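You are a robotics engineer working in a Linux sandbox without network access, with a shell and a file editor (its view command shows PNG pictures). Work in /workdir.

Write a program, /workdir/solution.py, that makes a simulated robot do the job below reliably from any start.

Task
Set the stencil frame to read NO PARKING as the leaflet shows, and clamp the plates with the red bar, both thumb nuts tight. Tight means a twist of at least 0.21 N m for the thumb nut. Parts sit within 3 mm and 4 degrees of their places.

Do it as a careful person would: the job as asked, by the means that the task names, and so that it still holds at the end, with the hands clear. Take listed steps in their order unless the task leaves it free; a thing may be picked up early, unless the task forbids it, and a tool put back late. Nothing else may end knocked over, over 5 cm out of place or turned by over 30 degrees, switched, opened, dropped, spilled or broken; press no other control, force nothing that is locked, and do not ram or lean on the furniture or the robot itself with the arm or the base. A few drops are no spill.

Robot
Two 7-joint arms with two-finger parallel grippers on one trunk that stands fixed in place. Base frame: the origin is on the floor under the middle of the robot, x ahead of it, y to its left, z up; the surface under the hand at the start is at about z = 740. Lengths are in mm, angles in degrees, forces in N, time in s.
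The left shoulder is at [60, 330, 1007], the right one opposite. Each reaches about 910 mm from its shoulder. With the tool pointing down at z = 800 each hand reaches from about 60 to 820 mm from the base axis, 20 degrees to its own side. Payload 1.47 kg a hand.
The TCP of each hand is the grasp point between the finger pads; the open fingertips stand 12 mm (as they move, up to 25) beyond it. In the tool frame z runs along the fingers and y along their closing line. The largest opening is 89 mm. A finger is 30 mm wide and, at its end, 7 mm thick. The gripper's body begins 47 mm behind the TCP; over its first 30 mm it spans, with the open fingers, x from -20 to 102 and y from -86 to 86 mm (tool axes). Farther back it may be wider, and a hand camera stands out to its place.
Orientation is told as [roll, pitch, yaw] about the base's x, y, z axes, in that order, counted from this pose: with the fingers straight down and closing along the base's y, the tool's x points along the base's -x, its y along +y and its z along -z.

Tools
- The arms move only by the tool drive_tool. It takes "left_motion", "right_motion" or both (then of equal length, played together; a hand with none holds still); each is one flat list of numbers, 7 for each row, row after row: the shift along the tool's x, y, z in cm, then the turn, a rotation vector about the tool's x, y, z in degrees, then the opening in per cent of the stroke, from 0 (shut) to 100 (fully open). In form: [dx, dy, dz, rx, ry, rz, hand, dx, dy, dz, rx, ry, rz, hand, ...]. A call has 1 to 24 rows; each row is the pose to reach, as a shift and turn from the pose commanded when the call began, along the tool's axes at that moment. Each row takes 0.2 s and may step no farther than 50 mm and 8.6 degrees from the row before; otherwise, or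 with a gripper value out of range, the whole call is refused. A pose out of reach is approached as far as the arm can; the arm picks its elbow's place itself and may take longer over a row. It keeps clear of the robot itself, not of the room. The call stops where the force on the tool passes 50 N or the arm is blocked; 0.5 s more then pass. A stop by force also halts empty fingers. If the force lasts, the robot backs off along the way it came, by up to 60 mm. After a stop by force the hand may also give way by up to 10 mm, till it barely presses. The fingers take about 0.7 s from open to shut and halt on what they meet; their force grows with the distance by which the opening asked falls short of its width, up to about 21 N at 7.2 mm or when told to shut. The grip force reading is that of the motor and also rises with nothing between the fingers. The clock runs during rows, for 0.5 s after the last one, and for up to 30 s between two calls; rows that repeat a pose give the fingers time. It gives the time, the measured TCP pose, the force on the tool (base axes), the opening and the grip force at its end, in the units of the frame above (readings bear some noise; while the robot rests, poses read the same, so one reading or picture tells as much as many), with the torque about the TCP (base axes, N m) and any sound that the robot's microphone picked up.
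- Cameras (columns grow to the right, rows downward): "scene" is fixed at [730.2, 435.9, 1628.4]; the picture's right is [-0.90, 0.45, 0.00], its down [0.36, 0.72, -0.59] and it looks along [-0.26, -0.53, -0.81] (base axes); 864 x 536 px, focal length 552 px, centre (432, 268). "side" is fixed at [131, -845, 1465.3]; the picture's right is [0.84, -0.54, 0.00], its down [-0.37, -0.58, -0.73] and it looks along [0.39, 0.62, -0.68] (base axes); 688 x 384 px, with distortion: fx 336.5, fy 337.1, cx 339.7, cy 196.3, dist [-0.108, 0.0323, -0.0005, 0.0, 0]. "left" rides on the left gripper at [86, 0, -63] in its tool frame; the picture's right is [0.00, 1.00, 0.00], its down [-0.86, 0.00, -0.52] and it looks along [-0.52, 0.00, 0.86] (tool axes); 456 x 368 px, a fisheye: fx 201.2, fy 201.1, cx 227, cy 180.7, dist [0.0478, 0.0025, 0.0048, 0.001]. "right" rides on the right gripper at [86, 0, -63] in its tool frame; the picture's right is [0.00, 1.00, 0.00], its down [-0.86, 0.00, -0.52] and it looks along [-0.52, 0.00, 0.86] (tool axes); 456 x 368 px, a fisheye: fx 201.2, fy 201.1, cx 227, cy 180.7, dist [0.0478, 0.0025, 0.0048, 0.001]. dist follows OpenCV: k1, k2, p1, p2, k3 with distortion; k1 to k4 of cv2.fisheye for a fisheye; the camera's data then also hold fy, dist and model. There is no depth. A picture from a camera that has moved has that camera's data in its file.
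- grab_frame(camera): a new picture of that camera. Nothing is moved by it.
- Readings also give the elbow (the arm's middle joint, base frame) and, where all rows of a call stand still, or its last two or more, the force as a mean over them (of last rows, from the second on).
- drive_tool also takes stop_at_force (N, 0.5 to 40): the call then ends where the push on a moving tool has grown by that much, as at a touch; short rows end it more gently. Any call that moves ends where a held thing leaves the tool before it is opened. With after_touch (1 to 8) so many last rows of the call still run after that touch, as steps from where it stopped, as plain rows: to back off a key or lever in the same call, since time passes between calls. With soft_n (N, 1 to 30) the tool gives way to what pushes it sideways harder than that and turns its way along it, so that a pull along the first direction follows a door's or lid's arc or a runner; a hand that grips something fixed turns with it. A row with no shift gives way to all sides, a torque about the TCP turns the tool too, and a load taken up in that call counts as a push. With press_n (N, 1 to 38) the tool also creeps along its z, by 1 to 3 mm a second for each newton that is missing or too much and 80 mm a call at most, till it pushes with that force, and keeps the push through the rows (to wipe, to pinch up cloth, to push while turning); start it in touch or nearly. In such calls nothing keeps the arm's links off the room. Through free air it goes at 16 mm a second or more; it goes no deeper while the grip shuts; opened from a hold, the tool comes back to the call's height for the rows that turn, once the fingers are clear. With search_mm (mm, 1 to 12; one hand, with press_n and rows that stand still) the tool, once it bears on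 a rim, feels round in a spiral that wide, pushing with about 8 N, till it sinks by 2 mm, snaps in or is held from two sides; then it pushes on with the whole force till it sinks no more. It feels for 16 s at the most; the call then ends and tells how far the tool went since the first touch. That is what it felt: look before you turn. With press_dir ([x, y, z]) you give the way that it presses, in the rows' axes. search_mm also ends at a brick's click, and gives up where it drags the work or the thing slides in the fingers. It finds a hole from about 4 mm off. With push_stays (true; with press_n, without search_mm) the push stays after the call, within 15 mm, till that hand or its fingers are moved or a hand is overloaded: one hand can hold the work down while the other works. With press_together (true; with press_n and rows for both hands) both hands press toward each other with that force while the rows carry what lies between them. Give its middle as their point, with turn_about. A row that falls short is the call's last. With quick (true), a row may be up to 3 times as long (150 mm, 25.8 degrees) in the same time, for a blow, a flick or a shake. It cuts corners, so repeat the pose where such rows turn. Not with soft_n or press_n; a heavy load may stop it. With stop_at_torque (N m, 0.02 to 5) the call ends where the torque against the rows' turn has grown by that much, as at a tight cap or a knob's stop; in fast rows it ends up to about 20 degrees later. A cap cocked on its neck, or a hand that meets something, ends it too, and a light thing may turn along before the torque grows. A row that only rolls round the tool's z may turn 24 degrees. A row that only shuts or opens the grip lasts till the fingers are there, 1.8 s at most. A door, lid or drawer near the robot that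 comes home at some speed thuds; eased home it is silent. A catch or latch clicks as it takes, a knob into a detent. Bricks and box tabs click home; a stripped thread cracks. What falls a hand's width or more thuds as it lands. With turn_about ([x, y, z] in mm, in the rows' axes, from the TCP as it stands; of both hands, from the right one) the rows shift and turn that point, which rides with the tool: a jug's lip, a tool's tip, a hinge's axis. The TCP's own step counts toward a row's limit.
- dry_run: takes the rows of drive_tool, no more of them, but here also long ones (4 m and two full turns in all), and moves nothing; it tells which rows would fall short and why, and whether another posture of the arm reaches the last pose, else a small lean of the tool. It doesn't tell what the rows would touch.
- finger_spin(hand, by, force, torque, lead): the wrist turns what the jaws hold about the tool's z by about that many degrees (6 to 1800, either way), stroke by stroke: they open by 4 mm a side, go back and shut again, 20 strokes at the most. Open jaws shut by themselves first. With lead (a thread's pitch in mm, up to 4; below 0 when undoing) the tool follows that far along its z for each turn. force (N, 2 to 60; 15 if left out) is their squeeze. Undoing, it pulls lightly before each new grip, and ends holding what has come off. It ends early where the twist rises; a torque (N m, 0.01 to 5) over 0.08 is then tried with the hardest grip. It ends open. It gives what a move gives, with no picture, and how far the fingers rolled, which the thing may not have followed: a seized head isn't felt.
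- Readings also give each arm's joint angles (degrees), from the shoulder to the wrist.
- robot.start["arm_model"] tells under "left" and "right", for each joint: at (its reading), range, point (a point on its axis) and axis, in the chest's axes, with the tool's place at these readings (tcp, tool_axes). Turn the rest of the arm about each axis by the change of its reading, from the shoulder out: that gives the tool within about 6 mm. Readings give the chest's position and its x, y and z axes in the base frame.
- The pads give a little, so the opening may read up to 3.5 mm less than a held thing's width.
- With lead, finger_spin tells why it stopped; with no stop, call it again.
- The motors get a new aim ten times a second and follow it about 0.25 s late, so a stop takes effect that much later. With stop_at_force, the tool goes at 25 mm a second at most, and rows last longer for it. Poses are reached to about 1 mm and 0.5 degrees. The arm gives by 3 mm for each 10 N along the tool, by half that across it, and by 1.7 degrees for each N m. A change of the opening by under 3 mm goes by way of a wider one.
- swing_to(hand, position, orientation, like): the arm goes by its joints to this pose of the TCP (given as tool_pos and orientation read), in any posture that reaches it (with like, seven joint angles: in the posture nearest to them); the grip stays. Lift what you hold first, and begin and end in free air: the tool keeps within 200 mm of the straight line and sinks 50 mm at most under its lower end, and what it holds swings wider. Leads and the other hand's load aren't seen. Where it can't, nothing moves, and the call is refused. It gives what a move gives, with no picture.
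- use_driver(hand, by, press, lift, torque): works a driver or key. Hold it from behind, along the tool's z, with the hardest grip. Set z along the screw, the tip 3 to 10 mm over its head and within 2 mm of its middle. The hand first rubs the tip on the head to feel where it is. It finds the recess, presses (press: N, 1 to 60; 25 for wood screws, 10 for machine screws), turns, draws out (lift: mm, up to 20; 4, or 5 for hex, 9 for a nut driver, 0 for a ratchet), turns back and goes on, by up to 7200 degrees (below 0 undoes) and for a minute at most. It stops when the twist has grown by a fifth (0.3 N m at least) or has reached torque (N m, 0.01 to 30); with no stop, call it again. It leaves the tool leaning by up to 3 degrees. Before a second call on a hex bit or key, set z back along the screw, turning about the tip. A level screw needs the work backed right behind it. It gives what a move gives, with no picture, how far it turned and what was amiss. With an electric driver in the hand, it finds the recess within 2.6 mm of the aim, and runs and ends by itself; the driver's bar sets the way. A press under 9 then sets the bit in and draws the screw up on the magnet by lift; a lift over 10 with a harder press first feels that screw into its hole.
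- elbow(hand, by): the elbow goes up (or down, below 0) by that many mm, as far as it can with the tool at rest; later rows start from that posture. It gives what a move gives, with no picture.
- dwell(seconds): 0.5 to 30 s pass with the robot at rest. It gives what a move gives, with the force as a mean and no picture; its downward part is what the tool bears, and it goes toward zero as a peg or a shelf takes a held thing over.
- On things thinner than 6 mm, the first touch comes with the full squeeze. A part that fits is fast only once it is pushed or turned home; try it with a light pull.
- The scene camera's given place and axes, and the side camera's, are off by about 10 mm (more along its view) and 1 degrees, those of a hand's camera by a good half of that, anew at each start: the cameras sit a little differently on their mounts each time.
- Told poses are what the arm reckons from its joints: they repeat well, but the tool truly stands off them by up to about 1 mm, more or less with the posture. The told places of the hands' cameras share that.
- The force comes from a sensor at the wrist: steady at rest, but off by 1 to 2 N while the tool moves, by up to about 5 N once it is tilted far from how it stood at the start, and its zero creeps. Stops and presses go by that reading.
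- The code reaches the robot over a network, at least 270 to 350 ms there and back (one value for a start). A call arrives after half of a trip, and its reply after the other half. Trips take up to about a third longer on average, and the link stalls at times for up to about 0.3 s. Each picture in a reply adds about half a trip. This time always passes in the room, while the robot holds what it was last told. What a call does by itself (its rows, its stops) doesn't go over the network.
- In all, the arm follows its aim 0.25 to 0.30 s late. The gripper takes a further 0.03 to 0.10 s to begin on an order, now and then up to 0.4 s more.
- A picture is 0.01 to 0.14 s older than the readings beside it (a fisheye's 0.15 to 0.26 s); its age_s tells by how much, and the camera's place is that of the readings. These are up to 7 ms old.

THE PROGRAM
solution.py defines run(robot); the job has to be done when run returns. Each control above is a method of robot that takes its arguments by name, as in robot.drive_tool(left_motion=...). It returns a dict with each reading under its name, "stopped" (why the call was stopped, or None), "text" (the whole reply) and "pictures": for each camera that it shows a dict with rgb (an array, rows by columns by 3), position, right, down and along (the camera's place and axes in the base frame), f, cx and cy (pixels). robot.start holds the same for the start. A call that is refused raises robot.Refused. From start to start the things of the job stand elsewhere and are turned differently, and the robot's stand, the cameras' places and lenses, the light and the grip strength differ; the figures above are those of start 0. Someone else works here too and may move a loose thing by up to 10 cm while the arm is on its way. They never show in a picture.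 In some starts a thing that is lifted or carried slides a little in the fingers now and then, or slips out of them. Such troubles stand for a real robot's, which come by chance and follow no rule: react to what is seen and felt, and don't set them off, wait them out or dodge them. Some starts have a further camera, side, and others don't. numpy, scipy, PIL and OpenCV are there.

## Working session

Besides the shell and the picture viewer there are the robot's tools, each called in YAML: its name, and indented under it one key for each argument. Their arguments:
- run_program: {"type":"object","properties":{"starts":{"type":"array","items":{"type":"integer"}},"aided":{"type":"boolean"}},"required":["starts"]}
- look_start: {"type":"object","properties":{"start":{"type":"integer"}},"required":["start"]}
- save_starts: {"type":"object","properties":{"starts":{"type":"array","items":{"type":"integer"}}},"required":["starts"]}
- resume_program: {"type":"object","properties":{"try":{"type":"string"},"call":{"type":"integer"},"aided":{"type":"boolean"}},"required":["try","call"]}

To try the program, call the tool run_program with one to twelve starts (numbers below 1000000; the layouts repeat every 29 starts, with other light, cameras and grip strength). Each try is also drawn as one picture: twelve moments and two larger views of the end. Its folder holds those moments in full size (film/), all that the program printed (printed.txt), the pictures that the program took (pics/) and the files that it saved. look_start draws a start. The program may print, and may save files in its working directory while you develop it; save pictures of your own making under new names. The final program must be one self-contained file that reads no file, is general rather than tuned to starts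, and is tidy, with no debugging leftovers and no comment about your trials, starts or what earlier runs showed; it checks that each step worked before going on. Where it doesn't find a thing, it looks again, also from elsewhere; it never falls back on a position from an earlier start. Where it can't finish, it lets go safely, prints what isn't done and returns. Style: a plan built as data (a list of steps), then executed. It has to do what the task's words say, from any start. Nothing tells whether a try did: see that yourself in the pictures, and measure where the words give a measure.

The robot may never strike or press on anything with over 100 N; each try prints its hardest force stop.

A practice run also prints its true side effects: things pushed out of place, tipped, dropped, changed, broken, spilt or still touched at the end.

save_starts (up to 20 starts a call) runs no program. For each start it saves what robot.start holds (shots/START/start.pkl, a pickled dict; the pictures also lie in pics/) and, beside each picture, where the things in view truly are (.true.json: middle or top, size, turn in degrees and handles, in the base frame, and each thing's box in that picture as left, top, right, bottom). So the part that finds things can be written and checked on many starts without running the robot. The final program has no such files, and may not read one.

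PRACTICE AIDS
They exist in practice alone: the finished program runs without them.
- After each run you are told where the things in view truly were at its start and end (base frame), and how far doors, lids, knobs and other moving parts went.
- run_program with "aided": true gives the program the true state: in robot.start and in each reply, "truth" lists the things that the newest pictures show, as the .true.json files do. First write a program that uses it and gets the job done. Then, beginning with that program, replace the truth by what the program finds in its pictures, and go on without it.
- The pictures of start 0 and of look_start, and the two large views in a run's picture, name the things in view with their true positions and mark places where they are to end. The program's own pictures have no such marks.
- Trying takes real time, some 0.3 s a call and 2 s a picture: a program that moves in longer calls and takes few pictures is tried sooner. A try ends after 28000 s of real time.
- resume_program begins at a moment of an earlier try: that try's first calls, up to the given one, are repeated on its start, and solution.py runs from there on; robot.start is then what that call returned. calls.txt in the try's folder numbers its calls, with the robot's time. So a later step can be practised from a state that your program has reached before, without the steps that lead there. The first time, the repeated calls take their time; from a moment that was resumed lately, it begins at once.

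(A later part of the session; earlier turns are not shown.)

run_program:
  starts: [29024,29025,29026,29027,29028,123457,246813,381920,477001,613377,750218,908642]

```text
start 29024: the program ran to its end; ended at 950 s after 285 calls; force stops 0; side effects: none; picture: runs/038_start29024/film.png
truly, at the start (base frame, mm): stencil frame middle [383.0, -2.0, 758.0], turned 92.0 degrees; letter n plate middle [592.0, 281.0, 750.0], turned -124.0 degrees; letter o plate middle [575.0, -211.0, 750.0], turned -86.0 degrees; blank plate middle [548.0, 108.0, 750.0], turned -108.0 degrees; letter p plate middle [446.0, 402.0, 750.0], turned -158.0 degrees; letter a plate middle [570.0, -298.0, 750.0], turned -77.0 degrees; letter r plate middle [340.0, 381.0, 750.0], turned 156.0 degrees; letter k plate middle [564.0, 11.0, 750.0], turned -102.0 degrees; letter i plate middle [406.0, -429.0, 750.0], turned 11.0 degrees; letter n plate middle [540.0, -416.0, 750.0], turned 32.0 degrees; letter g plate middle [581.0, -88.0, 750.0], turned 126.0 degrees; clamp bar middle [286.0, 0.0, 748.0], turned -89.0 degrees; thumb nut middle [230.0, 51.0, 749.0], turned 101.0 degrees; thumb nut middle [314.0, -427.0, 749.0], turned -42.0 degrees
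truly, at the end (base frame, mm): stencil frame middle [381.0, -1.0, 758.0], turned 92.0 degrees; letter n plate middle [376.0, 177.0, 755.0], turned 91.0 degrees; letter o plate middle [387.0, -179.0, 755.0], turned 92.0 degrees; blank plate middle [385.0, -129.0, 755.0], turned 92.0 degrees; letter p plate middle [384.0, -77.0, 755.0], turned 92.0 degrees; letter a plate middle [383.0, -26.0, 755.0], turned 92.0 degrees; letter r plate middle [380.0, 24.0, 755.0], turned 92.0 degrees; letter k plate middle [379.0, 75.0, 755.0], turned 92.0 degrees; letter i plate middle [378.0, 126.0, 755.0], turned 92.0 degrees; letter n plate middle [388.0, -230.0, 755.0], turned 92.0 degrees; letter g plate middle [375.0, 228.0, 755.0], turned 91.0 degrees; clamp bar middle [416.0, 0.0, 755.0], turned -88.0 degrees; thumb nut middle [408.0, 271.0, 772.0], turned 50.0 degrees; thumb nut middle [423.0, -271.0, 772.0], turned -52.0 degrees
The frame reads NO PARKING and is clamped.

start 29025: the program ran to its end; ended at 943 s after 327 calls; force stops 0; side effects: none; picture: runs/038_start29025/film.png
truly, at the start (base frame, mm): stencil frame middle [496.0, -141.0, 758.0], turned -89.0 degrees; letter n plate middle [666.0, 75.0, 750.0], turned -179.0 degrees; letter o plate middle [691.0, -256.0, 750.0], turned -91.0 degrees; blank plate middle [643.0, -23.0, 750.0], turned -75.0 degrees; letter p plate middle [585.0, 234.0, 750.0], turned -171.0 degrees; letter a plate middle [707.0, -533.0, 750.0], turned -135.0 degrees; letter r plate middle [764.0, 106.0, 750.0], turned -23.0 degrees; letter k plate middle [628.0, -175.0, 750.0], turned -87.0 degrees; letter i plate middle [386.0, -610.0, 750.0], turned -81.0 degrees; letter n plate middle [591.0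, -538.0, 750.0], turned -1.0 degrees; letter g plate middle [641.0, -400.0, 750.0], turned 90.0 degrees; clamp bar middle [382.0, -151.0, 748.0], turned -95.0 degrees; thumb nut middle [432.0, 255.0, 749.0], turned -53.0 degrees; thumb nut middle [516.0, -506.0, 749.0], turned 111.0 degrees
truly, at the end (base frame, mm): stencil frame middle [494.0, -141.0, 758.0], turned -88.0 degrees; letter n plate middle [487.0, 89.0, 755.0], turned -88.0 degrees; letter o plate middle [489.0, 37.0, 755.0], turned -88.0 degrees; blank plate middle [490.0, -13.0, 755.0], turned -88.0 degrees; letter p plate middle [492.0, -64.0, 755.0], turned -88.0 degrees; letter a plate middle [494.0, -115.0, 755.0], turned -88.0 degrees; letter r plate middle [496.0, -167.0, 755.0], turned -88.0 degrees; letter k plate middle [497.0, -217.0, 755.0], turned -88.0 degrees; letter i plate middle [499.0, -268.0, 755.0], turned -88.0 degrees; letter n plate middle [500.0, -319.0, 755.0], turned -88.0 degrees; letter g plate middle [502.0, -370.0, 755.0], turned -88.0 degrees; clamp bar middle [461.0, -142.0, 755.0], turned -88.0 degrees; thumb nut middle [451.0, 129.0, 772.0], turned -61.0 degrees; thumb nut middle [469.0, -413.0, 772.0], turned 63.0 degrees
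set plate 1, 'N': the part does not lie where it was seen
set plate 2, 'O': the plate does not lie in its pocket
set plate 9, 'N': the move was stopped: stopped in row 2 (right hand): the held thing left the tool; the commanded pose is now the measured one
The frame reads NO PARKING and is clamped.

start 29026: the program ran to its end; ended at 2395 s after 671 calls; force stops 0; side effects: none; picture: runs/038_start29026/film.png
truly, at the start (base frame, mm): stencil frame middle [423.0, -118.0, 758.0], turned -89.0 degrees; letter n plate middle [502.0, 336.0, 750.0], turned -101.0 degrees; letter o plate middle [591.0, -242.0, 750.0], turned -105.0 degrees; blank plate middle [567.0, 59.0, 750.0], turned -29.0 degrees; letter p plate middle [375.0, 292.0, 750.0], turned 22.0 degrees; letter a plate middle [593.0, -333.0, 750.0], turned 116.0 degrees; letter r plate middle [548.0, 219.0, 750.0], turned -119.0 degrees; letter k plate middle [553.0, -51.0, 750.0], turned -95.0 degrees; letter i plate middle [579.0, -521.0, 750.0], turned 78.0 degrees; letter n plate middle [282.0, -432.0, 750.0], turned -152.0 degrees; letter g plate middle [573.0, -142.0, 750.0], turned -171.0 degrees; clamp bar middle [320.0, -71.0, 748.0], turned -91.0 degrees; thumb nut middle [279.0, 276.0, 749.0], turned 48.0 degrees; thumb nut middle [268.0, -245.0, 749.0], turned 19.0 degrees; leaflet middle [782.0, -41.0, 873.0], turned -92.0 degrees
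truly, at the end (base frame, mm): stencil frame middle [423.0, -117.0, 758.0], turned -89.0 degrees; letter n plate middle [420.0, 112.0, 755.0], turned -89.0 degrees; letter o plate middle [420.0, 61.0, 755.0], turned -89.0 degrees; blank plate middle [422.0, 11.0, 755.0], turned -89.0 degrees; letter p plate middle [423.0, -41.0, 755.0], turned -89.0 degrees; letter a plate middle [423.0, -92.0, 755.0], turned -89.0 degrees; letter r plate middle [423.0, -143.0, 755.0], turned -89.0 degrees; letter k plate middle [424.0, -193.0, 755.0], turned -89.0 degrees; letter i plate middle [425.0, -244.0, 755.0], turned -89.0 degrees; letter n plate middle [426.0, -296.0, 755.0], turned -89.0 degrees; letter g plate middle [427.0, -347.0, 755.0], turned -89.0 degrees; clamp bar middle [388.0, -117.0, 755.0], turned -89.0 degrees; thumb nut middle [385.0, 154.0, 772.0], turned 36.0 degrees; thumb nut middle [410.0, -379.0, 768.0], turned 82.0 degrees
set the second nut on its stud: the nut is not on its stud
set the second nut on its stud: the part is nowhere to be seen
set the second nut on its stud: the part is nowhere to be seen
set the second nut on its stud: the part is nowhere to be seen
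set the second nut on its stud: the part is nowhere to be seen
set the second nut on its stud: the part is nowhere to be seen
set the second nut on its stud: the part is nowhere to be seen
set the second nut on its stud: the part is nowhere to be seen
set the second nut on its stud: the part is nowhere to be seen
set the second nut on its stud: the part is nowhere to be seen
set the second nut on its stud: the part is nowhere to be seen
set the second nut on its stud: the part is nowhere to be seen
Not done: set the second nut on its stud; run the second nut down; tighten the first nut; tighten the second nut; check that the first nut is still tight; check that the second nut is still tight; take the hands away

start 29027: the program ran to its end; ended at 902 s after 281 calls; force stops 0; side effects: none; picture: runs/038_start29027/film.png
truly, at the start (base frame, mm): stencil frame middle [459.0, -114.0, 758.0], turned -92.0 degrees; letter n plate middle [618.0, 163.0, 750.0], turned 109.0 degrees; letter o plate middle [634.0, -254.0, 750.0], turned -65.0 degrees; blank plate middle [632.0, 23.0, 750.0], turned -99.0 degrees; letter p plate middle [378.0, 341.0, 750.0], turned 108.0 degrees; letter a plate middle [586.0, -400.0, 750.0], turned 29.0 degrees; letter r plate middle [619.0, 285.0, 750.0], turned 41.0 degrees; letter k plate middle [593.0, -48.0, 750.0], turned -90.0 degrees; letter i plate middle [359.0, -517.0, 750.0], turned 104.0 degrees; letter n plate middle [581.0, -549.0, 750.0], turned 61.0 degrees; letter g plate middle [586.0, -131.0, 750.0], turned 1.0 degrees; clamp bar middle [344.0, -58.0, 748.0], turned -92.0 degrees; thumb nut middle [288.0, 78.0, 749.0], turned -103.0 degrees; thumb nut middle [441.0, -486.0, 749.0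], turned -19.0 degrees
truly, at the end (base frame, mm): stencil frame middle [458.0, -113.0, 758.0], turned -92.0 degrees; letter n plate middle [467.0, 117.0, 755.0], turned -92.0 degrees; letter o plate middle [465.0, 66.0, 755.0], turned -92.0 degrees; blank plate middle [463.0, 14.0, 755.0], turned -92.0 degrees; letter p plate middle [461.0, -37.0, 755.0], turned -92.0 degrees; letter a plate middle [459.0, -87.0, 755.0], turned -92.0 degrees; letter r plate middle [457.0, -139.0, 755.0], turned -93.0 degrees; letter k plate middle [455.0, -189.0, 755.0], turned -92.0 degrees; letter i plate middle [453.0, -240.0, 755.0], turned -92.0 degrees; letter n plate middle [451.0, -291.0, 755.0], turned -92.0 degrees; letter g plate middle [450.0, -342.0, 755.0], turned -92.0 degrees; clamp bar middle [424.0, -111.0, 755.0], turned -92.0 degrees; thumb nut middle [434.0, 159.0, 772.0], turned -162.0 degrees; thumb nut middle [414.0, -383.0, 772.0], turned -83.0 degrees
The frame reads NO PARKING and is clamped.

start 29028: the program ran to its end; ended at 889 s after 298 calls; force stops 0; side effects: none; picture: runs/038_start29028/film.png
truly, at the start (base frame, mm): stencil frame middle [517.0, -124.0, 758.0], turned -89.0 degrees; letter n plate middle [644.0, 110.0, 750.0], turned -92.0 degrees; letter o plate middle [647.0, -472.0, 750.0], turned -1.0 degrees; blank plate middle [699.0, -95.0, 750.0], turned -95.0 degrees; letter p plate middle [508.0, 272.0, 750.0], turned 175.0 degrees; letter a plate middle [674.0, -315.0, 750.0], turned 97.0 degrees; letter r plate middle [667.0, 252.0, 750.0], turned -104.0 degrees; letter k plate middle [371.0, -231.0, 750.0], turned 101.0 degrees; letter i plate middle [396.0, -481.0, 750.0], turned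 -150.0 degrees; letter n plate middle [395.0, -329.0, 750.0], turned -147.0 degrees; letter g plate middle [647.0, -193.0, 750.0], turned -80.0 degrees; clamp bar middle [369.0, 155.0, 748.0], turned 91.0 degrees; thumb nut middle [422.0, 227.0, 749.0], turned -144.0 degrees; thumb nut middle [512.0, -467.0, 749.0], turned -131.0 degrees
truly, at the end (base frame, mm): stencil frame middle [516.0, -125.0, 758.0], turned -89.0 degrees; letter n plate middle [512.0, 105.0, 755.0], turned -89.0 degrees; letter o plate middle [513.0, 54.0, 755.0], turned -89.0 degrees; blank plate middle [514.0, 3.0, 755.0], turned -89.0 degrees; letter p plate middle [514.0, -48.0, 755.0], turned -89.0 degrees; letter a plate middle [516.0, -99.0, 755.0], turned -89.0 degrees; letter r plate middle [517.0, -150.0, 755.0], turned -89.0 degrees; letter k plate middle [518.0, -201.0, 755.0], turned -89.0 degrees; letter i plate middle [519.0, -252.0, 755.0], turned -89.0 degrees; letter n plate middle [520.0, -303.0, 755.0], turned -89.0 degrees; letter g plate middle [521.0, -354.0, 755.0], turned -89.0 degrees; clamp bar middle [483.0, -125.0, 755.0], turned 91.0 degrees; thumb nut middle [477.0, 145.0, 772.0], turned 101.0 degrees; thumb nut middle [487.0, -396.0, 772.0], turned 37.0 degrees
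set plate 2, 'O': the move was stopped: stopped in row 2 (right hand): the held thing left the tool; the commanded pose is now the measured one
set the second nut on its stud: the fingers closed on nothing
set the second nut on its stud: the part does not lie where it was seen
The frame reads NO PARKING and is clamped.

start 123457: the program ran to its end; ended at 996 s after 289 calls; force stops 0; side effects: none; picture: runs/038_start123457/film.png
truly, at the start (base frame, mm): stencil frame middle [516.0, -124.0, 758.0], turned -88.0 degrees; letter n plate middle [520.0, 331.0, 750.0], turned -108.0 degrees; letter o plate middle [661.0, -313.0, 750.0], turned -93.0 degrees; blank plate middle [654.0, -28.0, 750.0], turned -59.0 degrees; letter p plate middle [663.0, 228.0, 750.0], turned -114.0 degrees; letter a plate middle [686.0, -439.0, 750.0], turned -92.0 degrees; letter r plate middle [692.0, 85.0, 750.0], turned -54.0 degrees; letter k plate middle [655.0, -123.0, 750.0], turned -81.0 degrees; letter i plate middle [385.0, -485.0, 750.0], turned 119.0 degrees; letter n plate middle [631.0, -562.0, 750.0], turned -42.0 degrees; letter g plate middle [643.0, -202.0, 750.0], turned -89.0 degrees; clamp bar middle [421.0, -73.0, 748.0], turned -90.0 degrees; thumb nut middle [350.0, 3.0, 749.0], turned -17.0 degrees; thumb nut middle [539.0, -605.0, 749.0], turned 150.0 degrees; leaflet middle [881.0, -158.0, 873.0], turned -95.0 degrees
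truly, at the end (base frame, mm): stencil frame middle [513.0, -124.0, 758.0], turned -88.0 degrees; letter n plate middle [507.0, 106.0, 755.0], turned -88.0 degrees; letter o plate middle [507.0, 55.0, 755.0], turned -88.0 degrees; blank plate middle [510.0, 4.0, 755.0], turned -88.0 degrees; letter p plate middle [511.0, -47.0, 755.0], turned -88.0 degrees; letter a plate middle [512.0, -99.0, 755.0], turned -88.0 degrees; letter r plate middle [514.0, -149.0, 755.0], turned -89.0 degrees; letter k plate middle [516.0, -199.0, 755.0], turned -88.0 degrees; letter i plate middle [518.0, -251.0, 755.0], turned -88.0 degrees; letter n plate middle [519.0, -301.0, 755.0], turned -88.0 degrees; letter g plate middle [521.0, -352.0, 755.0], turned -88.0 degrees; clamp bar middle [479.0, -124.0, 755.0], turned -88.0 degrees; thumb nut middle [471.0, 146.0, 772.0], turned -95.0 degrees; thumb nut middle [488.0, -395.0, 772.0], turned 121.0 degrees
set plate 9, 'N': the fingers closed on nothing
set plate 9, 'N': the part does not lie where it was seen
The frame reads NO PARKING and is clamped.

start 246813: the program ran to its end; ended at 874 s after 272 calls; force stops 0; side effects: none; picture: runs/038_start246813/film.png
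truly, at the start (base frame, mm): stencil frame middle [395.0, -73.0, 758.0], turned -93.0 degrees; letter n plate middle [512.0, 311.0, 750.0], turned -4.0 degrees; letter o plate middle [543.0, -232.0, 750.0], turned -90.0 degrees; blank plate middle [547.0, 58.0, 750.0], turned -101.0 degrees; letter p plate middle [387.0, 314.0, 750.0], turned 161.0 degrees; letter a plate middle [600.0, -310.0, 750.0], turned -81.0 degrees; letter r plate middle [666.0, 207.0, 750.0], turned -161.0 degrees; letter k plate middle [560.0, -35.0, 750.0], turned -102.0 degrees; letter i plate middle [565.0, -406.0, 750.0], turned 41.0 degrees; letter n plate middle [424.0, -512.0, 750.0], turned 137.0 degrees; letter g plate middle [529.0, -144.0, 750.0], turned 8.0 degrees; clamp bar middle [289.0, -57.0, 748.0], turned -89.0 degrees; thumb nut middle [289.0, 331.0, 749.0], turned -5.0 degrees; thumb nut middle [321.0, -477.0, 749.0], turned 73.0 degrees; leaflet middle [793.0, -113.0, 873.0], turned -83.0 degrees
truly, at the end (base frame, mm): stencil frame middle [395.0, -72.0, 758.0], turned -93.0 degrees; letter n plate middle [408.0, 157.0, 755.0], turned -93.0 degrees; letter o plate middle [404.0, 106.0, 755.0], turned -93.0 degrees; blank plate middle [402.0, 55.0, 755.0], turned -93.0 degrees; letter p plate middle [399.0, 4.0, 755.0], turned -93.0 degrees; letter a plate middle [397.0, -47.0, 755.0], turned -93.0 degrees; letter r plate middle [394.0, -98.0, 755.0], turned -93.0 degrees; letter k plate middle [392.0, -149.0, 755.0], turned -93.0 degrees; letter i plate middle [389.0, -200.0, 755.0], turned -93.0 degrees; letter n plate middle [386.0, -251.0, 755.0], turned -93.0 degrees; letter g plate middle [383.0, -302.0, 755.0], turned -93.0 degrees; clamp bar middle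 [361.0, -71.0, 755.0], turned -93.0 degrees; thumb nut middle [375.0, 200.0, 772.0], turned -156.0 degrees; thumb nut middle [347.0, -341.0, 772.0], turned 36.0 degrees
The frame reads NO PARKING and is clamped.

start 381920: the program ran to its end; ended at 1315 s after 473 calls; force stops 0; side effects: none; picture: runs/038_start381920/film.png
truly, at the start (base frame, mm): stencil frame middle [551.0, -25.0, 758.0], turned -91.0 degrees; letter n plate middle [716.0, 386.0, 750.0], turned -101.0 degrees; letter o plate middle [672.0, -121.0, 750.0], turned -92.0 degrees; blank plate middle [715.0, 286.0, 750.0], turned -157.0 degrees; letter p plate middle [469.0, 338.0, 750.0], turned 61.0 degrees; letter a plate middle [684.0, -227.0, 750.0], turned -58.0 degrees; letter r plate middle [545.0, 500.0, 750.0], turned -70.0 degrees; letter k plate middle [730.0, 47.0, 750.0], turned -73.0 degrees; letter i plate middle [542.0, -413.0, 750.0], turned 44.0 degrees; letter n plate middle [756.0, -381.0, 750.0], turned -12.0 degrees; letter g plate middle [719.0, -44.0, 750.0], turned -103.0 degrees; clamp bar middle [441.0, -19.0, 748.0], turned -90.0 degrees; thumb nut middle [611.0, 340.0, 749.0], turned 146.0 degrees; thumb nut middle [386.0, -290.0, 749.0], turned -27.0 degrees
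truly, at the end (base frame, mm): stencil frame middle [550.0, -25.0, 758.0], turned -91.0 degrees; letter n plate middle [556.0, 205.0, 755.0], turned -92.0 degrees; letter o plate middle [554.0, 154.0, 755.0], turned -92.0 degrees; blank plate middle [553.0, 103.0, 755.0], turned -92.0 degrees; letter p plate middle [552.0, 52.0, 755.0], turned -91.0 degrees; letter a plate middle [550.0, 1.0, 755.0], turned -91.0 degrees; letter r plate middle [550.0, -50.0, 755.0], turned -92.0 degrees; letter k plate middle [549.0, -102.0, 755.0], turned -91.0 degrees; letter i plate middle [547.0, -153.0, 755.0], turned -91.0 degrees; letter n plate middle [546.0, -203.0, 755.0], turned -91.0 degrees; letter g plate middle [545.0, -254.0, 755.0], turned -91.0 degrees; clamp bar middle [516.0, -24.0, 755.0], turned -91.0 degrees; thumb nut middle [608.0, 325.0, 754.0], turned 128.0 degrees; thumb nut middle [522.0, 247.0, 772.0], turned 115.0 degrees
set plate 7, 'K': the move was stopped: stopped in row 1 (left hand): the held thing left the tool; the commanded pose is now the measured one
set plate 8, 'I': the part does not lie where it was seen
set the first nut on its stud: the move was stopped: stopped in row 1 (left hand): the held thing left the tool; the commanded pose is now the measured one
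set the first nut on its stud: the part does not lie where it was seen
set the second nut on its stud: the part is nowhere to be seen
set the second nut on its stud: the part is nowhere to be seen
set the second nut on its stud: the part is nowhere to be seen
set the second nut on its stud: the part is nowhere to be seen
set the second nut on its stud: the part is nowhere to be seen
set the second nut on its stud: the right arm fell short
set the second nut on its stud: the right arm fell short
set the second nut on its stud: the right arm fell short
set the second nut on its stud: the right arm fell short
set the second nut on its stud: the right arm fell short
set the second nut on its stud: the right arm fell short
set the second nut on its stud: the right arm fell short
Not done: set the second nut on its stud; run the second nut down; tighten the first nut; tighten the second nut; check that the first nut is still tight; check that the second nut is still tight; take the hands away

start 477001: the program ran to its end; ended at 908 s after 280 calls; force stops 0; side effects: none; picture: runs/038_start477001/film.png
truly, at the start (base frame, mm): stencil frame middle [471.0, -35.0, 758.0], turned -87.0 degrees; letter n plate middle [641.0, 93.0, 750.0], turned -105.0 degrees; letter o plate middle [606.0, -221.0, 750.0], turned -74.0 degrees; blank plate middle [664.0, 325.0, 750.0], turned 72.0 degrees; letter p plate middle [422.0, 360.0, 750.0], turned -2.0 degrees; letter a plate middle [725.0, -317.0, 750.0], turned -115.0 degrees; letter r plate middle [629.0, 210.0, 750.0], turned -111.0 degrees; letter k plate middle [635.0, 5.0, 750.0], turned -87.0 degrees; letter i plate middle [396.0, -464.0, 750.0], turned 24.0 degrees; letter n plate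 middle [764.0, -441.0, 750.0], turned 82.0 degrees; letter g plate middle [611.0, -70.0, 750.0], turned -82.0 degrees; clamp bar middle [361.0, -24.0, 748.0], turned 93.0 degrees; thumb nut middle [512.0, 420.0, 749.0], turned 32.0 degrees; thumb nut middle [486.0, -407.0, 749.0], turned -153.0 degrees; leaflet middle [831.0, 20.0, 873.0], turned -83.0 degrees
truly, at the end (base frame, mm): stencil frame middle [470.0, -36.0, 758.0], turned -87.0 degrees; letter n plate middle [458.0, 194.0, 755.0], turned -87.0 degrees; letter o plate middle [460.0, 143.0, 755.0], turned -87.0 degrees; blank plate middle [463.0, 92.0, 755.0], turned -87.0 degrees; letter p plate middle [466.0, 41.0, 755.0], turned -87.0 degrees; letter a plate middle [469.0, -10.0, 755.0], turned -87.0 degrees; letter r plate middle [472.0, -61.0, 755.0], turned -87.0 degrees; letter k plate middle [475.0, -112.0, 755.0], turned -87.0 degrees; letter i plate middle [477.0, -163.0, 755.0], turned -87.0 degrees; letter n plate middle [480.0, -213.0, 755.0], turned -87.0 degrees; letter g plate middle [484.0, -265.0, 755.0], turned -87.0 degrees; clamp bar middle [436.0, -37.0, 755.0], turned 93.0 degrees; thumb nut middle [421.0, 233.0, 772.0], turned -113.0 degrees; thumb nut middle [452.0, -308.0, 772.0], turned 166.0 degrees
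set plate 7, 'K': the move was stopped: stopped in row 1 (left hand): the held thing left the tool; the commanded pose is now the measured one
The frame reads NO PARKING and is clamped.

start 613377: the program ran to its end; ended at 938 s after 308 calls; force stops 0; side effects: none; picture: runs/038_start613377/film.png
truly, at the start (base frame, mm): stencil frame middle [459.0, -114.0, 758.0], turned -92.0 degrees; letter n plate middle [618.0, 163.0, 750.0], turned 109.0 degrees; letter o plate middle [634.0, -254.0, 750.0], turned -65.0 degrees; blank plate middle [632.0, 23.0, 750.0], turned -99.0 degrees; letter p plate middle [378.0, 341.0, 750.0], turned 108.0 degrees; letter a plate middle [586.0, -400.0, 750.0], turned 29.0 degrees; letter r plate middle [619.0, 285.0, 750.0], turned 41.0 degrees; letter k plate middle [593.0, -48.0, 750.0], turned -90.0 degrees; letter i plate middle [360.0, -517.0, 750.0], turned 104.0 degrees; letter n plate middle [581.0, -549.0, 750.0], turned 61.0 degrees; letter g plate middle [586.0, -131.0, 750.0], turned 1.0 degrees; clamp bar middle [344.0, -58.0, 748.0], turned -92.0 degrees; thumb nut middle [288.0, 78.0, 749.0], turned -103.0 degrees; thumb nut middle [442.0, -486.0, 749.0], turned -19.0 degrees; leaflet middle [823.0, -117.0, 873.0], turned -97.0 degrees
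truly, at the end (base frame, mm): stencil frame middle [458.0, -113.0, 758.0], turned -92.0 degrees; letter n plate middle [465.0, 116.0, 755.0], turned -92.0 degrees; letter o plate middle [463.0, 65.0, 755.0], turned -92.0 degrees; blank plate middle [462.0, 14.0, 755.0], turned -92.0 degrees; letter p plate middle [460.0, -37.0, 755.0], turned -92.0 degrees; letter a plate middle [458.0, -88.0, 755.0], turned -92.0 degrees; letter r plate middle [457.0, -139.0, 755.0], turned -92.0 degrees; letter k plate middle [456.0, -189.0, 755.0], turned -92.0 degrees; letter i plate middle [454.0, -240.0, 755.0], turned -92.0 degrees; letter n plate middle [452.0, -292.0, 755.0], turned -92.0 degrees; letter g plate middle [451.0, -342.0, 755.0], turned -92.0 degrees; clamp bar middle [424.0, -113.0, 755.0], turned -92.0 degrees; thumb nut middle [432.0, 159.0, 772.0], turned -127.0 degrees; thumb nut middle [416.0, -383.0, 772.0], turned -89.0 degrees
set plate 6, 'R': the move was stopped: stopped in row 12 (left hand): the held thing left the tool; the commanded pose is now the measured one
set plate 6, 'R': the part does not lie where it was seen
set plate 6, 'R': the move was stopped: stopped in row 7 (left hand): the held thing left the tool; the commanded pose is now the measured one
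set plate 6, 'R': the part does not lie where it was seen
The frame reads NO PARKING and is clamped.

start 750218: the program ran to its end; ended at 1039 s after 327 calls; force stops 0; side effects: none; picture: runs/038_start750218/film.png
truly, at the start (base frame, mm): stencil frame middle [539.0, -145.0, 758.0], turned -94.0 degrees; letter n plate middle [791.0, 225.0, 750.0], turned -57.0 degrees; letter o plate middle [695.0, -264.0, 750.0], turned -110.0 degrees; blank plate middle [738.0, 37.0, 750.0], turned 0.0 degrees; letter p plate middle [545.0, 256.0, 750.0], turned 144.0 degrees; letter a plate middle [693.0, -366.0, 750.0], turned 116.0 degrees; letter r plate middle [710.0, 341.0, 750.0], turned -114.0 degrees; letter k plate middle [693.0, -48.0, 750.0], turned -90.0 degrees; letter i plate middle [531.0, -579.0, 750.0], turned -171.0 degrees; letter n plate middle [770.0, -467.0, 750.0], turned 87.0 degrees; letter g plate middle [704.0, -127.0, 750.0], turned 106.0 degrees; clamp bar middle [428.0, -35.0, 748.0], turned -90.0 degrees; thumb nut middle [657.0, 122.0, 749.0], turned 43.0 degrees; thumb nut middle [450.0, -558.0, 749.0], turned -61.0 degrees
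truly, at the end (base frame, mm): stencil frame middle [535.0, -143.0, 758.0], turned -93.0 degrees; letter n plate middle [545.0, 87.0, 755.0], turned -92.0 degrees; letter o plate middle [543.0, 36.0, 755.0], turned -93.0 degrees; blank plate middle [541.0, -16.0, 755.0], turned -93.0 degrees; letter p plate middle [538.0, -67.0, 755.0], turned -92.0 degrees; letter a plate middle [536.0, -117.0, 755.0], turned -92.0 degrees; letter r plate middle [534.0, -169.0, 755.0], turned -93.0 degrees; letter k plate middle [531.0, -219.0, 755.0], turned -93.0 degrees; letter i plate middle [529.0, -270.0, 755.0], turned -93.0 degrees; letter n plate middle [527.0, -321.0, 755.0], turned -93.0 degrees; letter g plate middle [525.0, -372.0, 755.0], turned -93.0 degrees; clamp bar middle [500.0, -142.0, 755.0], turned -93.0 degrees; thumb nut middle [513.0, 129.0, 772.0], turned -72.0 degrees; thumb nut middle [489.0, -412.0, 772.0], turned -101.0 degrees
set plate 6, 'R': the move was stopped: stopped in row 9 (left hand): the held thing left the tool; the commanded pose is now the measured one
letting go: the left arm fell short
set plate 6, 'R': the part does not lie where it was seen
set plate 8, 'I': the part does not lie where it was seen
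set plate 8, 'I': the move was stopped: stopped in row 12 (right hand): the held thing left the tool; the commanded pose is now the measured one
set plate 8, 'I': the part does not lie where it was seen
lay the bar over the studs: the move was stopped: stopped in row 1 (left hand): the held thing left the tool; the commanded pose is now the measured one
The frame reads NO PARKING and is clamped.

start 908642: the program ran to its end; ended at 847 s after 272 calls; force stops 0; side effects: none; picture: runs/038_start908642/film.png
truly, at the start (base frame, mm): stencil frame middle [503.0, -63.0, 758.0], turned -86.0 degrees; letter n plate middle [704.0, 174.0, 750.0], turned -95.0 degrees; letter o plate middle [646.0, -264.0, 750.0], turned -170.0 degrees; blank plate middle [696.0, 84.0, 750.0], turned -97.0 degrees; letter p plate middle [527.0, 311.0, 750.0], turned -76.0 degrees; letter a plate middle [670.0, -399.0, 750.0], turned 164.0 degrees; letter r plate middle [695.0, 291.0, 750.0], turned -174.0 degrees; letter k plate middle [638.0, 11.0, 750.0], turned -94.0 degrees; letter i plate middle [526.0, -495.0, 750.0], turned -14.0 degrees; letter n plate middle [771.0, -333.0, 750.0], turned 75.0 degrees; letter g plate middle [650.0, -85.0, 750.0], turned -66.0 degrees; clamp bar middle [393.0, -85.0, 748.0], turned -92.0 degrees; thumb nut middle [348.0, 318.0, 749.0], turned 20.0 degrees; thumb nut middle [339.0, -196.0, 749.0], turned -31.0 degrees
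truly, at the end (base frame, mm): stencil frame middle [501.0, -64.0, 758.0], turned -86.0 degrees; letter n plate middle [485.0, 165.0, 755.0], turned -86.0 degrees; letter o plate middle [488.0, 114.0, 755.0], turned -86.0 degrees; blank plate middle [492.0, 63.0, 755.0], turned -86.0 degrees; letter p plate middle [496.0, 12.0, 755.0], turned -86.0 degrees; letter a plate middle [500.0, -39.0, 755.0], turned -86.0 degrees; letter r plate middle [503.0, -90.0, 755.0], turned -86.0 degrees; letter k plate middle [507.0, -141.0, 755.0], turned -86.0 degrees; letter i plate middle [510.0, -191.0, 755.0], turned -86.0 degrees; letter n plate middle [514.0, -243.0, 755.0], turned -86.0 degrees; letter g plate middle [518.0, -293.0, 755.0], turned -86.0 degrees; clamp bar middle [468.0, -67.0, 755.0], turned -86.0 degrees; thumb nut middle [448.0, 204.0, 772.0], turned -54.0 degrees; thumb nut middle [487.0, -337.0, 772.0], turned -144.0 degrees
The frame reads NO PARKING and is clamped.
```

```bash
cd /workdir; ls runs/038_start29026/pics | grep png | sed -n '48,66p' | tr '\n' ' '; echo; sed -n '205,250p' runs/038_start29026/calls.txt | tr '\n' ';'; echo; ls runs/038_start381920/pics | grep png | sed -n '48,80p' | tr '\n' ' '; ls runs/038_start381920/pics | wc -l;  ls runs/038_start29026/pics | wc -l; echo; sed -n '205,262p' runs/038_start381920/calls.txt | tr '\n' ';'; cat runs/038_start29026/pics/$(ls runs/038_start29026/pics | grep json | sed -n 50p); cat dev/lv.py
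```

```text
203_right.png 205_right.png 208_left.png 213_left.png 214_right.png 221_left.png 222_right.png 225_left.png 231_left.png 241_left.png 243_left.png 250_left.png 256_left.png 258_right.png 264_right.png 272_right.png 275_left.png 278_left.png 282_left.png 
205 451.8 s grab_frame;206 454.5 s drive_tool;207 507.1 s finger_spin;208 508.5 s drive_tool;209 514.2 s drive_tool;210 515.3 s drive_tool;211 515.7 s grab_frame;212 518.6 s drive_tool;213 570.0 s finger_spin;214 571.3 s drive_tool;215 574.9 s drive_tool;216 575.2 s grab_frame;217 578.6 s drive_tool;218 579.0 s grab_frame;219 582.3 s drive_tool;220 583.8 s drive_tool;221 585.4 s drive_tool;222 586.7 s elbow;223 589.4 s drive_tool;224 589.8 s grab_frame;225 591.4 s drive_tool;226 595.0 s drive_tool;227 614.2 s finger_spin;228 615.8 s drive_tool;229 617.3 s drive_tool;230 618.6 s drive_tool;231 619.0 s grab_frame;232 620.3 s drive_tool;233 625.5 s drive_tool;234 625.8 s grab_frame;235 628.9 s drive_tool;236 632.1 s drive_tool;237 632.5 s grab_frame;238 643.0 s drive_tool;239 646.7 s drive_tool;240 647.1 s grab_frame;241 654.6 s drive_tool;242 655.0 s grab_frame;243 662.2 s drive_tool;244 662.5 s grab_frame;245 668.5 s drive_tool;246 671.7 s drive_tool;247 672.1 s grab_frame;248 681.7 s drive_tool;249 685.6 s drive_tool;250 685.9 s grab_frame;
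208_right.png 210_right.png 213_left.png 215_left.png 219_right.png 221_right.png 223_right.png 225_left.png 231_left.png 232_right.png 238_left.png 239_right.png 243_left.png 250_left.png 252_left.png 254_left.png 261_left.png 270_left.png 272_left.png 279_left.png 286_left.png 288_left.png 290_left.png 294_left.png 297_left.png 299_right.png 302_right.png 305_right.png 307_right.png 310_left.png 313_left.png 315_left.png 317_left.png 312
478

205 430.4 s drive_tool;206 430.7 s grab_frame;207 434.1 s drive_tool;208 436.0 s drive_tool;209 437.5 s drive_tool;210 438.6 s drive_tool;211 439.7 s drive_tool;212 442.5 s drive_tool;213 442.9 s grab_frame;214 444.7 s drive_tool;215 445.1 s grab_frame;216 450.2 s drive_tool;217 450.5 s grab_frame;218 453.9 s drive_tool;219 455.4 s drive_tool;220 456.9 s drive_tool;221 458.4 s elbow;222 462.6 s drive_tool;223 462.9 s grab_frame;224 464.6 s drive_tool;225 467.8 s drive_tool;226 470.3 s drive_tool;227 499.8 s finger_spin;228 501.1 s drive_tool;229 502.7 s drive_tool;230 506.2 s drive_tool;231 506.6 s grab_frame;232 508.1 s drive_tool;233 508.4 s grab_frame;234 511.2 s drive_tool;235 564.1 s finger_spin;236 565.4 s drive_tool;237 571.2 s drive_tool;238 572.2 s drive_tool;239 572.5 s grab_frame;240 575.3 s drive_tool;241 616.4 s finger_spin;242 617.7 s drive_tool;243 623.5 s drive_tool;244 624.7 s drive_tool;245 625.1 s grab_frame;246 630.3 s drive_tool;247 630.6 s grab_frame;248 634.5 s drive_tool;249 634.8 s grab_frame;250 637.5 s elbow;251 643.2 s drive_tool;252 646.7 s drive_tool;253 647.0 s grab_frame;254 652.7 s drive_tool;255 653.0 s grab_frame;256 658.6 s drive_tool;257 659.0 s grab_frame;258 663.1 s drive_tool;259 666.2 s drive_tool;260 666.5 s grab_frame;261 674.5 s drive_tool;262 678.2 s drive_tool;{"position": [320.3, 199.9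, 879.2], "right": [1.0, -0.0075, -0.0008], "down": [-0.0061, -0.8564, 0.5163], "along": [-0.0046, -0.5163, -0.8564], "f": 201.2, "cx": 227.0, "cy": 180.7, "fy": 201.1, "dist": [0.0478, 0.0025, 0.0048, 0.001], "model": "fisheye", "age_s": 0.176}import sys,pickle,glob; sys.path.insert(0,'/workdir/dev')
from prog import *
from types import SimpleNamespace as NS
np.set_printoptions(precision=2,suppress=True,linewidth=200)
SH = dict(PLATE=PLATE, BAR=BAR, NUT=NUT, FRAME=FRAME, LEAFLET=LEAFLET)
def p6(w): return np.r_[w[:3, 3], Rotation.from_matrix(w[:3, :3]).as_euler('xyz', degrees=True)]
def tilt_of(w): return np.degrees(np.arccos(min(1.0, abs(w[2, 2]))))
def rundir(r): return sorted(glob.glob(f'/workdir/runs/{r}*'))[0]
def load(r): return pickle.load(open(rundir(r)+'/views.pkl','rb'))
def states(r): return pickle.load(open(rundir(r)+'/states.pkl','rb'))
def mk(e,mount=None):
    pic=dict(e['pic'],rgb=cv2.imdecode(e['pic']['rgb'],1))
    v=View(pic,NS(pose=e['pose'],opening=e['opening'],mount=e['mount'] if mount is None else mount,side=1 if e['name']=='left' else -1,name=e['name'])); v.rgb=pic['rgb']; return v
def draw(v,fits,z=2,span=1.0):
    im=cv2.resize(v.rgb[...,::-1],None,fx=z,fy=z,interpolation=cv2.INTER_CUBIC)
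    for shape,where,screens in fits:
        cap={}
        def tr(frame,ev,arg):
            if ev=='return' and frame.f_code.co_name=='match_edges': cap.update(frame.f_locals)
        sys.setprofile(tr); v.match_edges(shape,where,span,screens); sys.setprofile(None)
        if 'found' not in cap: continue
        for px,f,m,sc in zip(cap['pixel'],cap['found'],cap['miss'],cap['scale'][:,0]):
            cv2.circle(im,tuple(np.int32(((px+.5)*z-.5)*16)),20,(0,255,0) if f and abs(m)<.4+.6*sc else (255,0,255) if f else (0,0,255),-1,cv2.LINE_AA,4)
    return im
if __name__=='__main__':
    L=load(sys.argv[1]); ims=[]
    for i in sys.argv[2:]:
        e=L[int(i)]; best={}
        for f in e['fits']:
            if f[0] not in best or f[3]>=best[f[0]][3]: best[f[0]]=f
        ims.append(draw(mk(e),[(SH[f[0]],f[2],f[6]) for f in best.values()],2 if len(sys.argv)<5 else 1.5))
    if len(ims)>2:
        ims+=[0*ims[0]]*(len(ims)%2); im=np.vstack([np.hstack(ims[i:i+2]) for i in range(0,len(ims),2)])
    else: im=np.hstack(ims)
    cv2.imwrite('/workdir/v/a.png',im)
```

```bash
cd /workdir && ls runs/038_start29026/pics | grep png | sed -n '38,70p' | tr '\n' ' '; grep grab runs/038_start29026/calls.txt | sed -n '38,72p' | awk '{printf $1" "}'; echo; grep -n "" runs/038_start29026/calls.txt | sed -n '1,3p'; grep finger runs/038_start29026/calls.txt;  grep finger runs/038_start381920/calls.txt; ls runs/038_start29026/pics | grep png | head -8
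```

```text
163_right.png 165_right.png 171_right.png 178_right.png 180_right.png 185_right.png 192_right.png 194_left.png 197_left.png 201_right.png 203_right.png 205_right.png 208_left.png 213_left.png 214_right.png 221_left.png 222_right.png 225_left.png 231_left.png 241_left.png 243_left.png 250_left.png 256_left.png 258_right.png 264_right.png 272_right.png 275_left.png 278_left.png 282_left.png 284_left.png 286_right.png 289_right.png 293_right.png 148 153 159 161 164 167 169 171 173 178 179 185 186 189 194 203 205 211 216 218 224 231 234 237 240 242 244 247 250 252 254 257 259 261 263 
1:1 1.5 s swing_to
2:2 3.8 s swing_to
3:3 4.2 s grab_frame
199 442.9 s finger_spin
207 507.1 s finger_spin
213 570.0 s finger_spin
227 614.2 s finger_spin
227 499.8 s finger_spin
235 564.1 s finger_spin
241 616.4 s finger_spin
000_left.png
000_right.png
000_scene.png
000_side.png
003_left.png
004_right.png
009_left.png
011_left.png
```

```bash
cd /workdir && python3 - <<'E'
import cv2,numpy as np,glob
def L(r,n): return cv2.resize(cv2.imread(glob.glob(f'runs/{r}/pics/{n}_*.png')[0]),None,fx=1.7,fy=1.7,interpolation=cv2.INTER_CUBIC)
r='038_start29026'
cv2.imwrite('v/a.png',np.vstack([np.hstack([L(r,258),L(r,264)]),np.hstack([L(r,272),L(r,231)])]))
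r='038_start381920'
cv2.imwrite('v/b.png',np.vstack([np.hstack([L(r,243),L(r,250)]),np.hstack([L(r,252),L(r,254)])]))
E
for n in 258 264 272; do cat runs/038_start29026/pics/${n}_right.json | cut -c1-160; echo; done
```

```text
{"position": [312.6, -171.1, 877.1], "right": [0.866, -0.5001, -0.0037], "down": [-0.4249, -0.7396, 0.522], "along": [-0.2638, -0.4504, -0.853], "f": 201.2, "cx

{"position": [481.2, -381.9, 892.8], "right": [0.0868, -0.9962, -0.0036], "down": [-0.8492, -0.0758, 0.5227], "along": [-0.521, -0.0424, -0.8526], "f": 201.2, "

{"position": [480.7, -380.5, 890.3], "right": [0.0861, -0.9963, 0.0013], "down": [-0.8522, -0.073, 0.518], "along": [-0.516, -0.0458, -0.8554], "f": 201.2, "cx"
```

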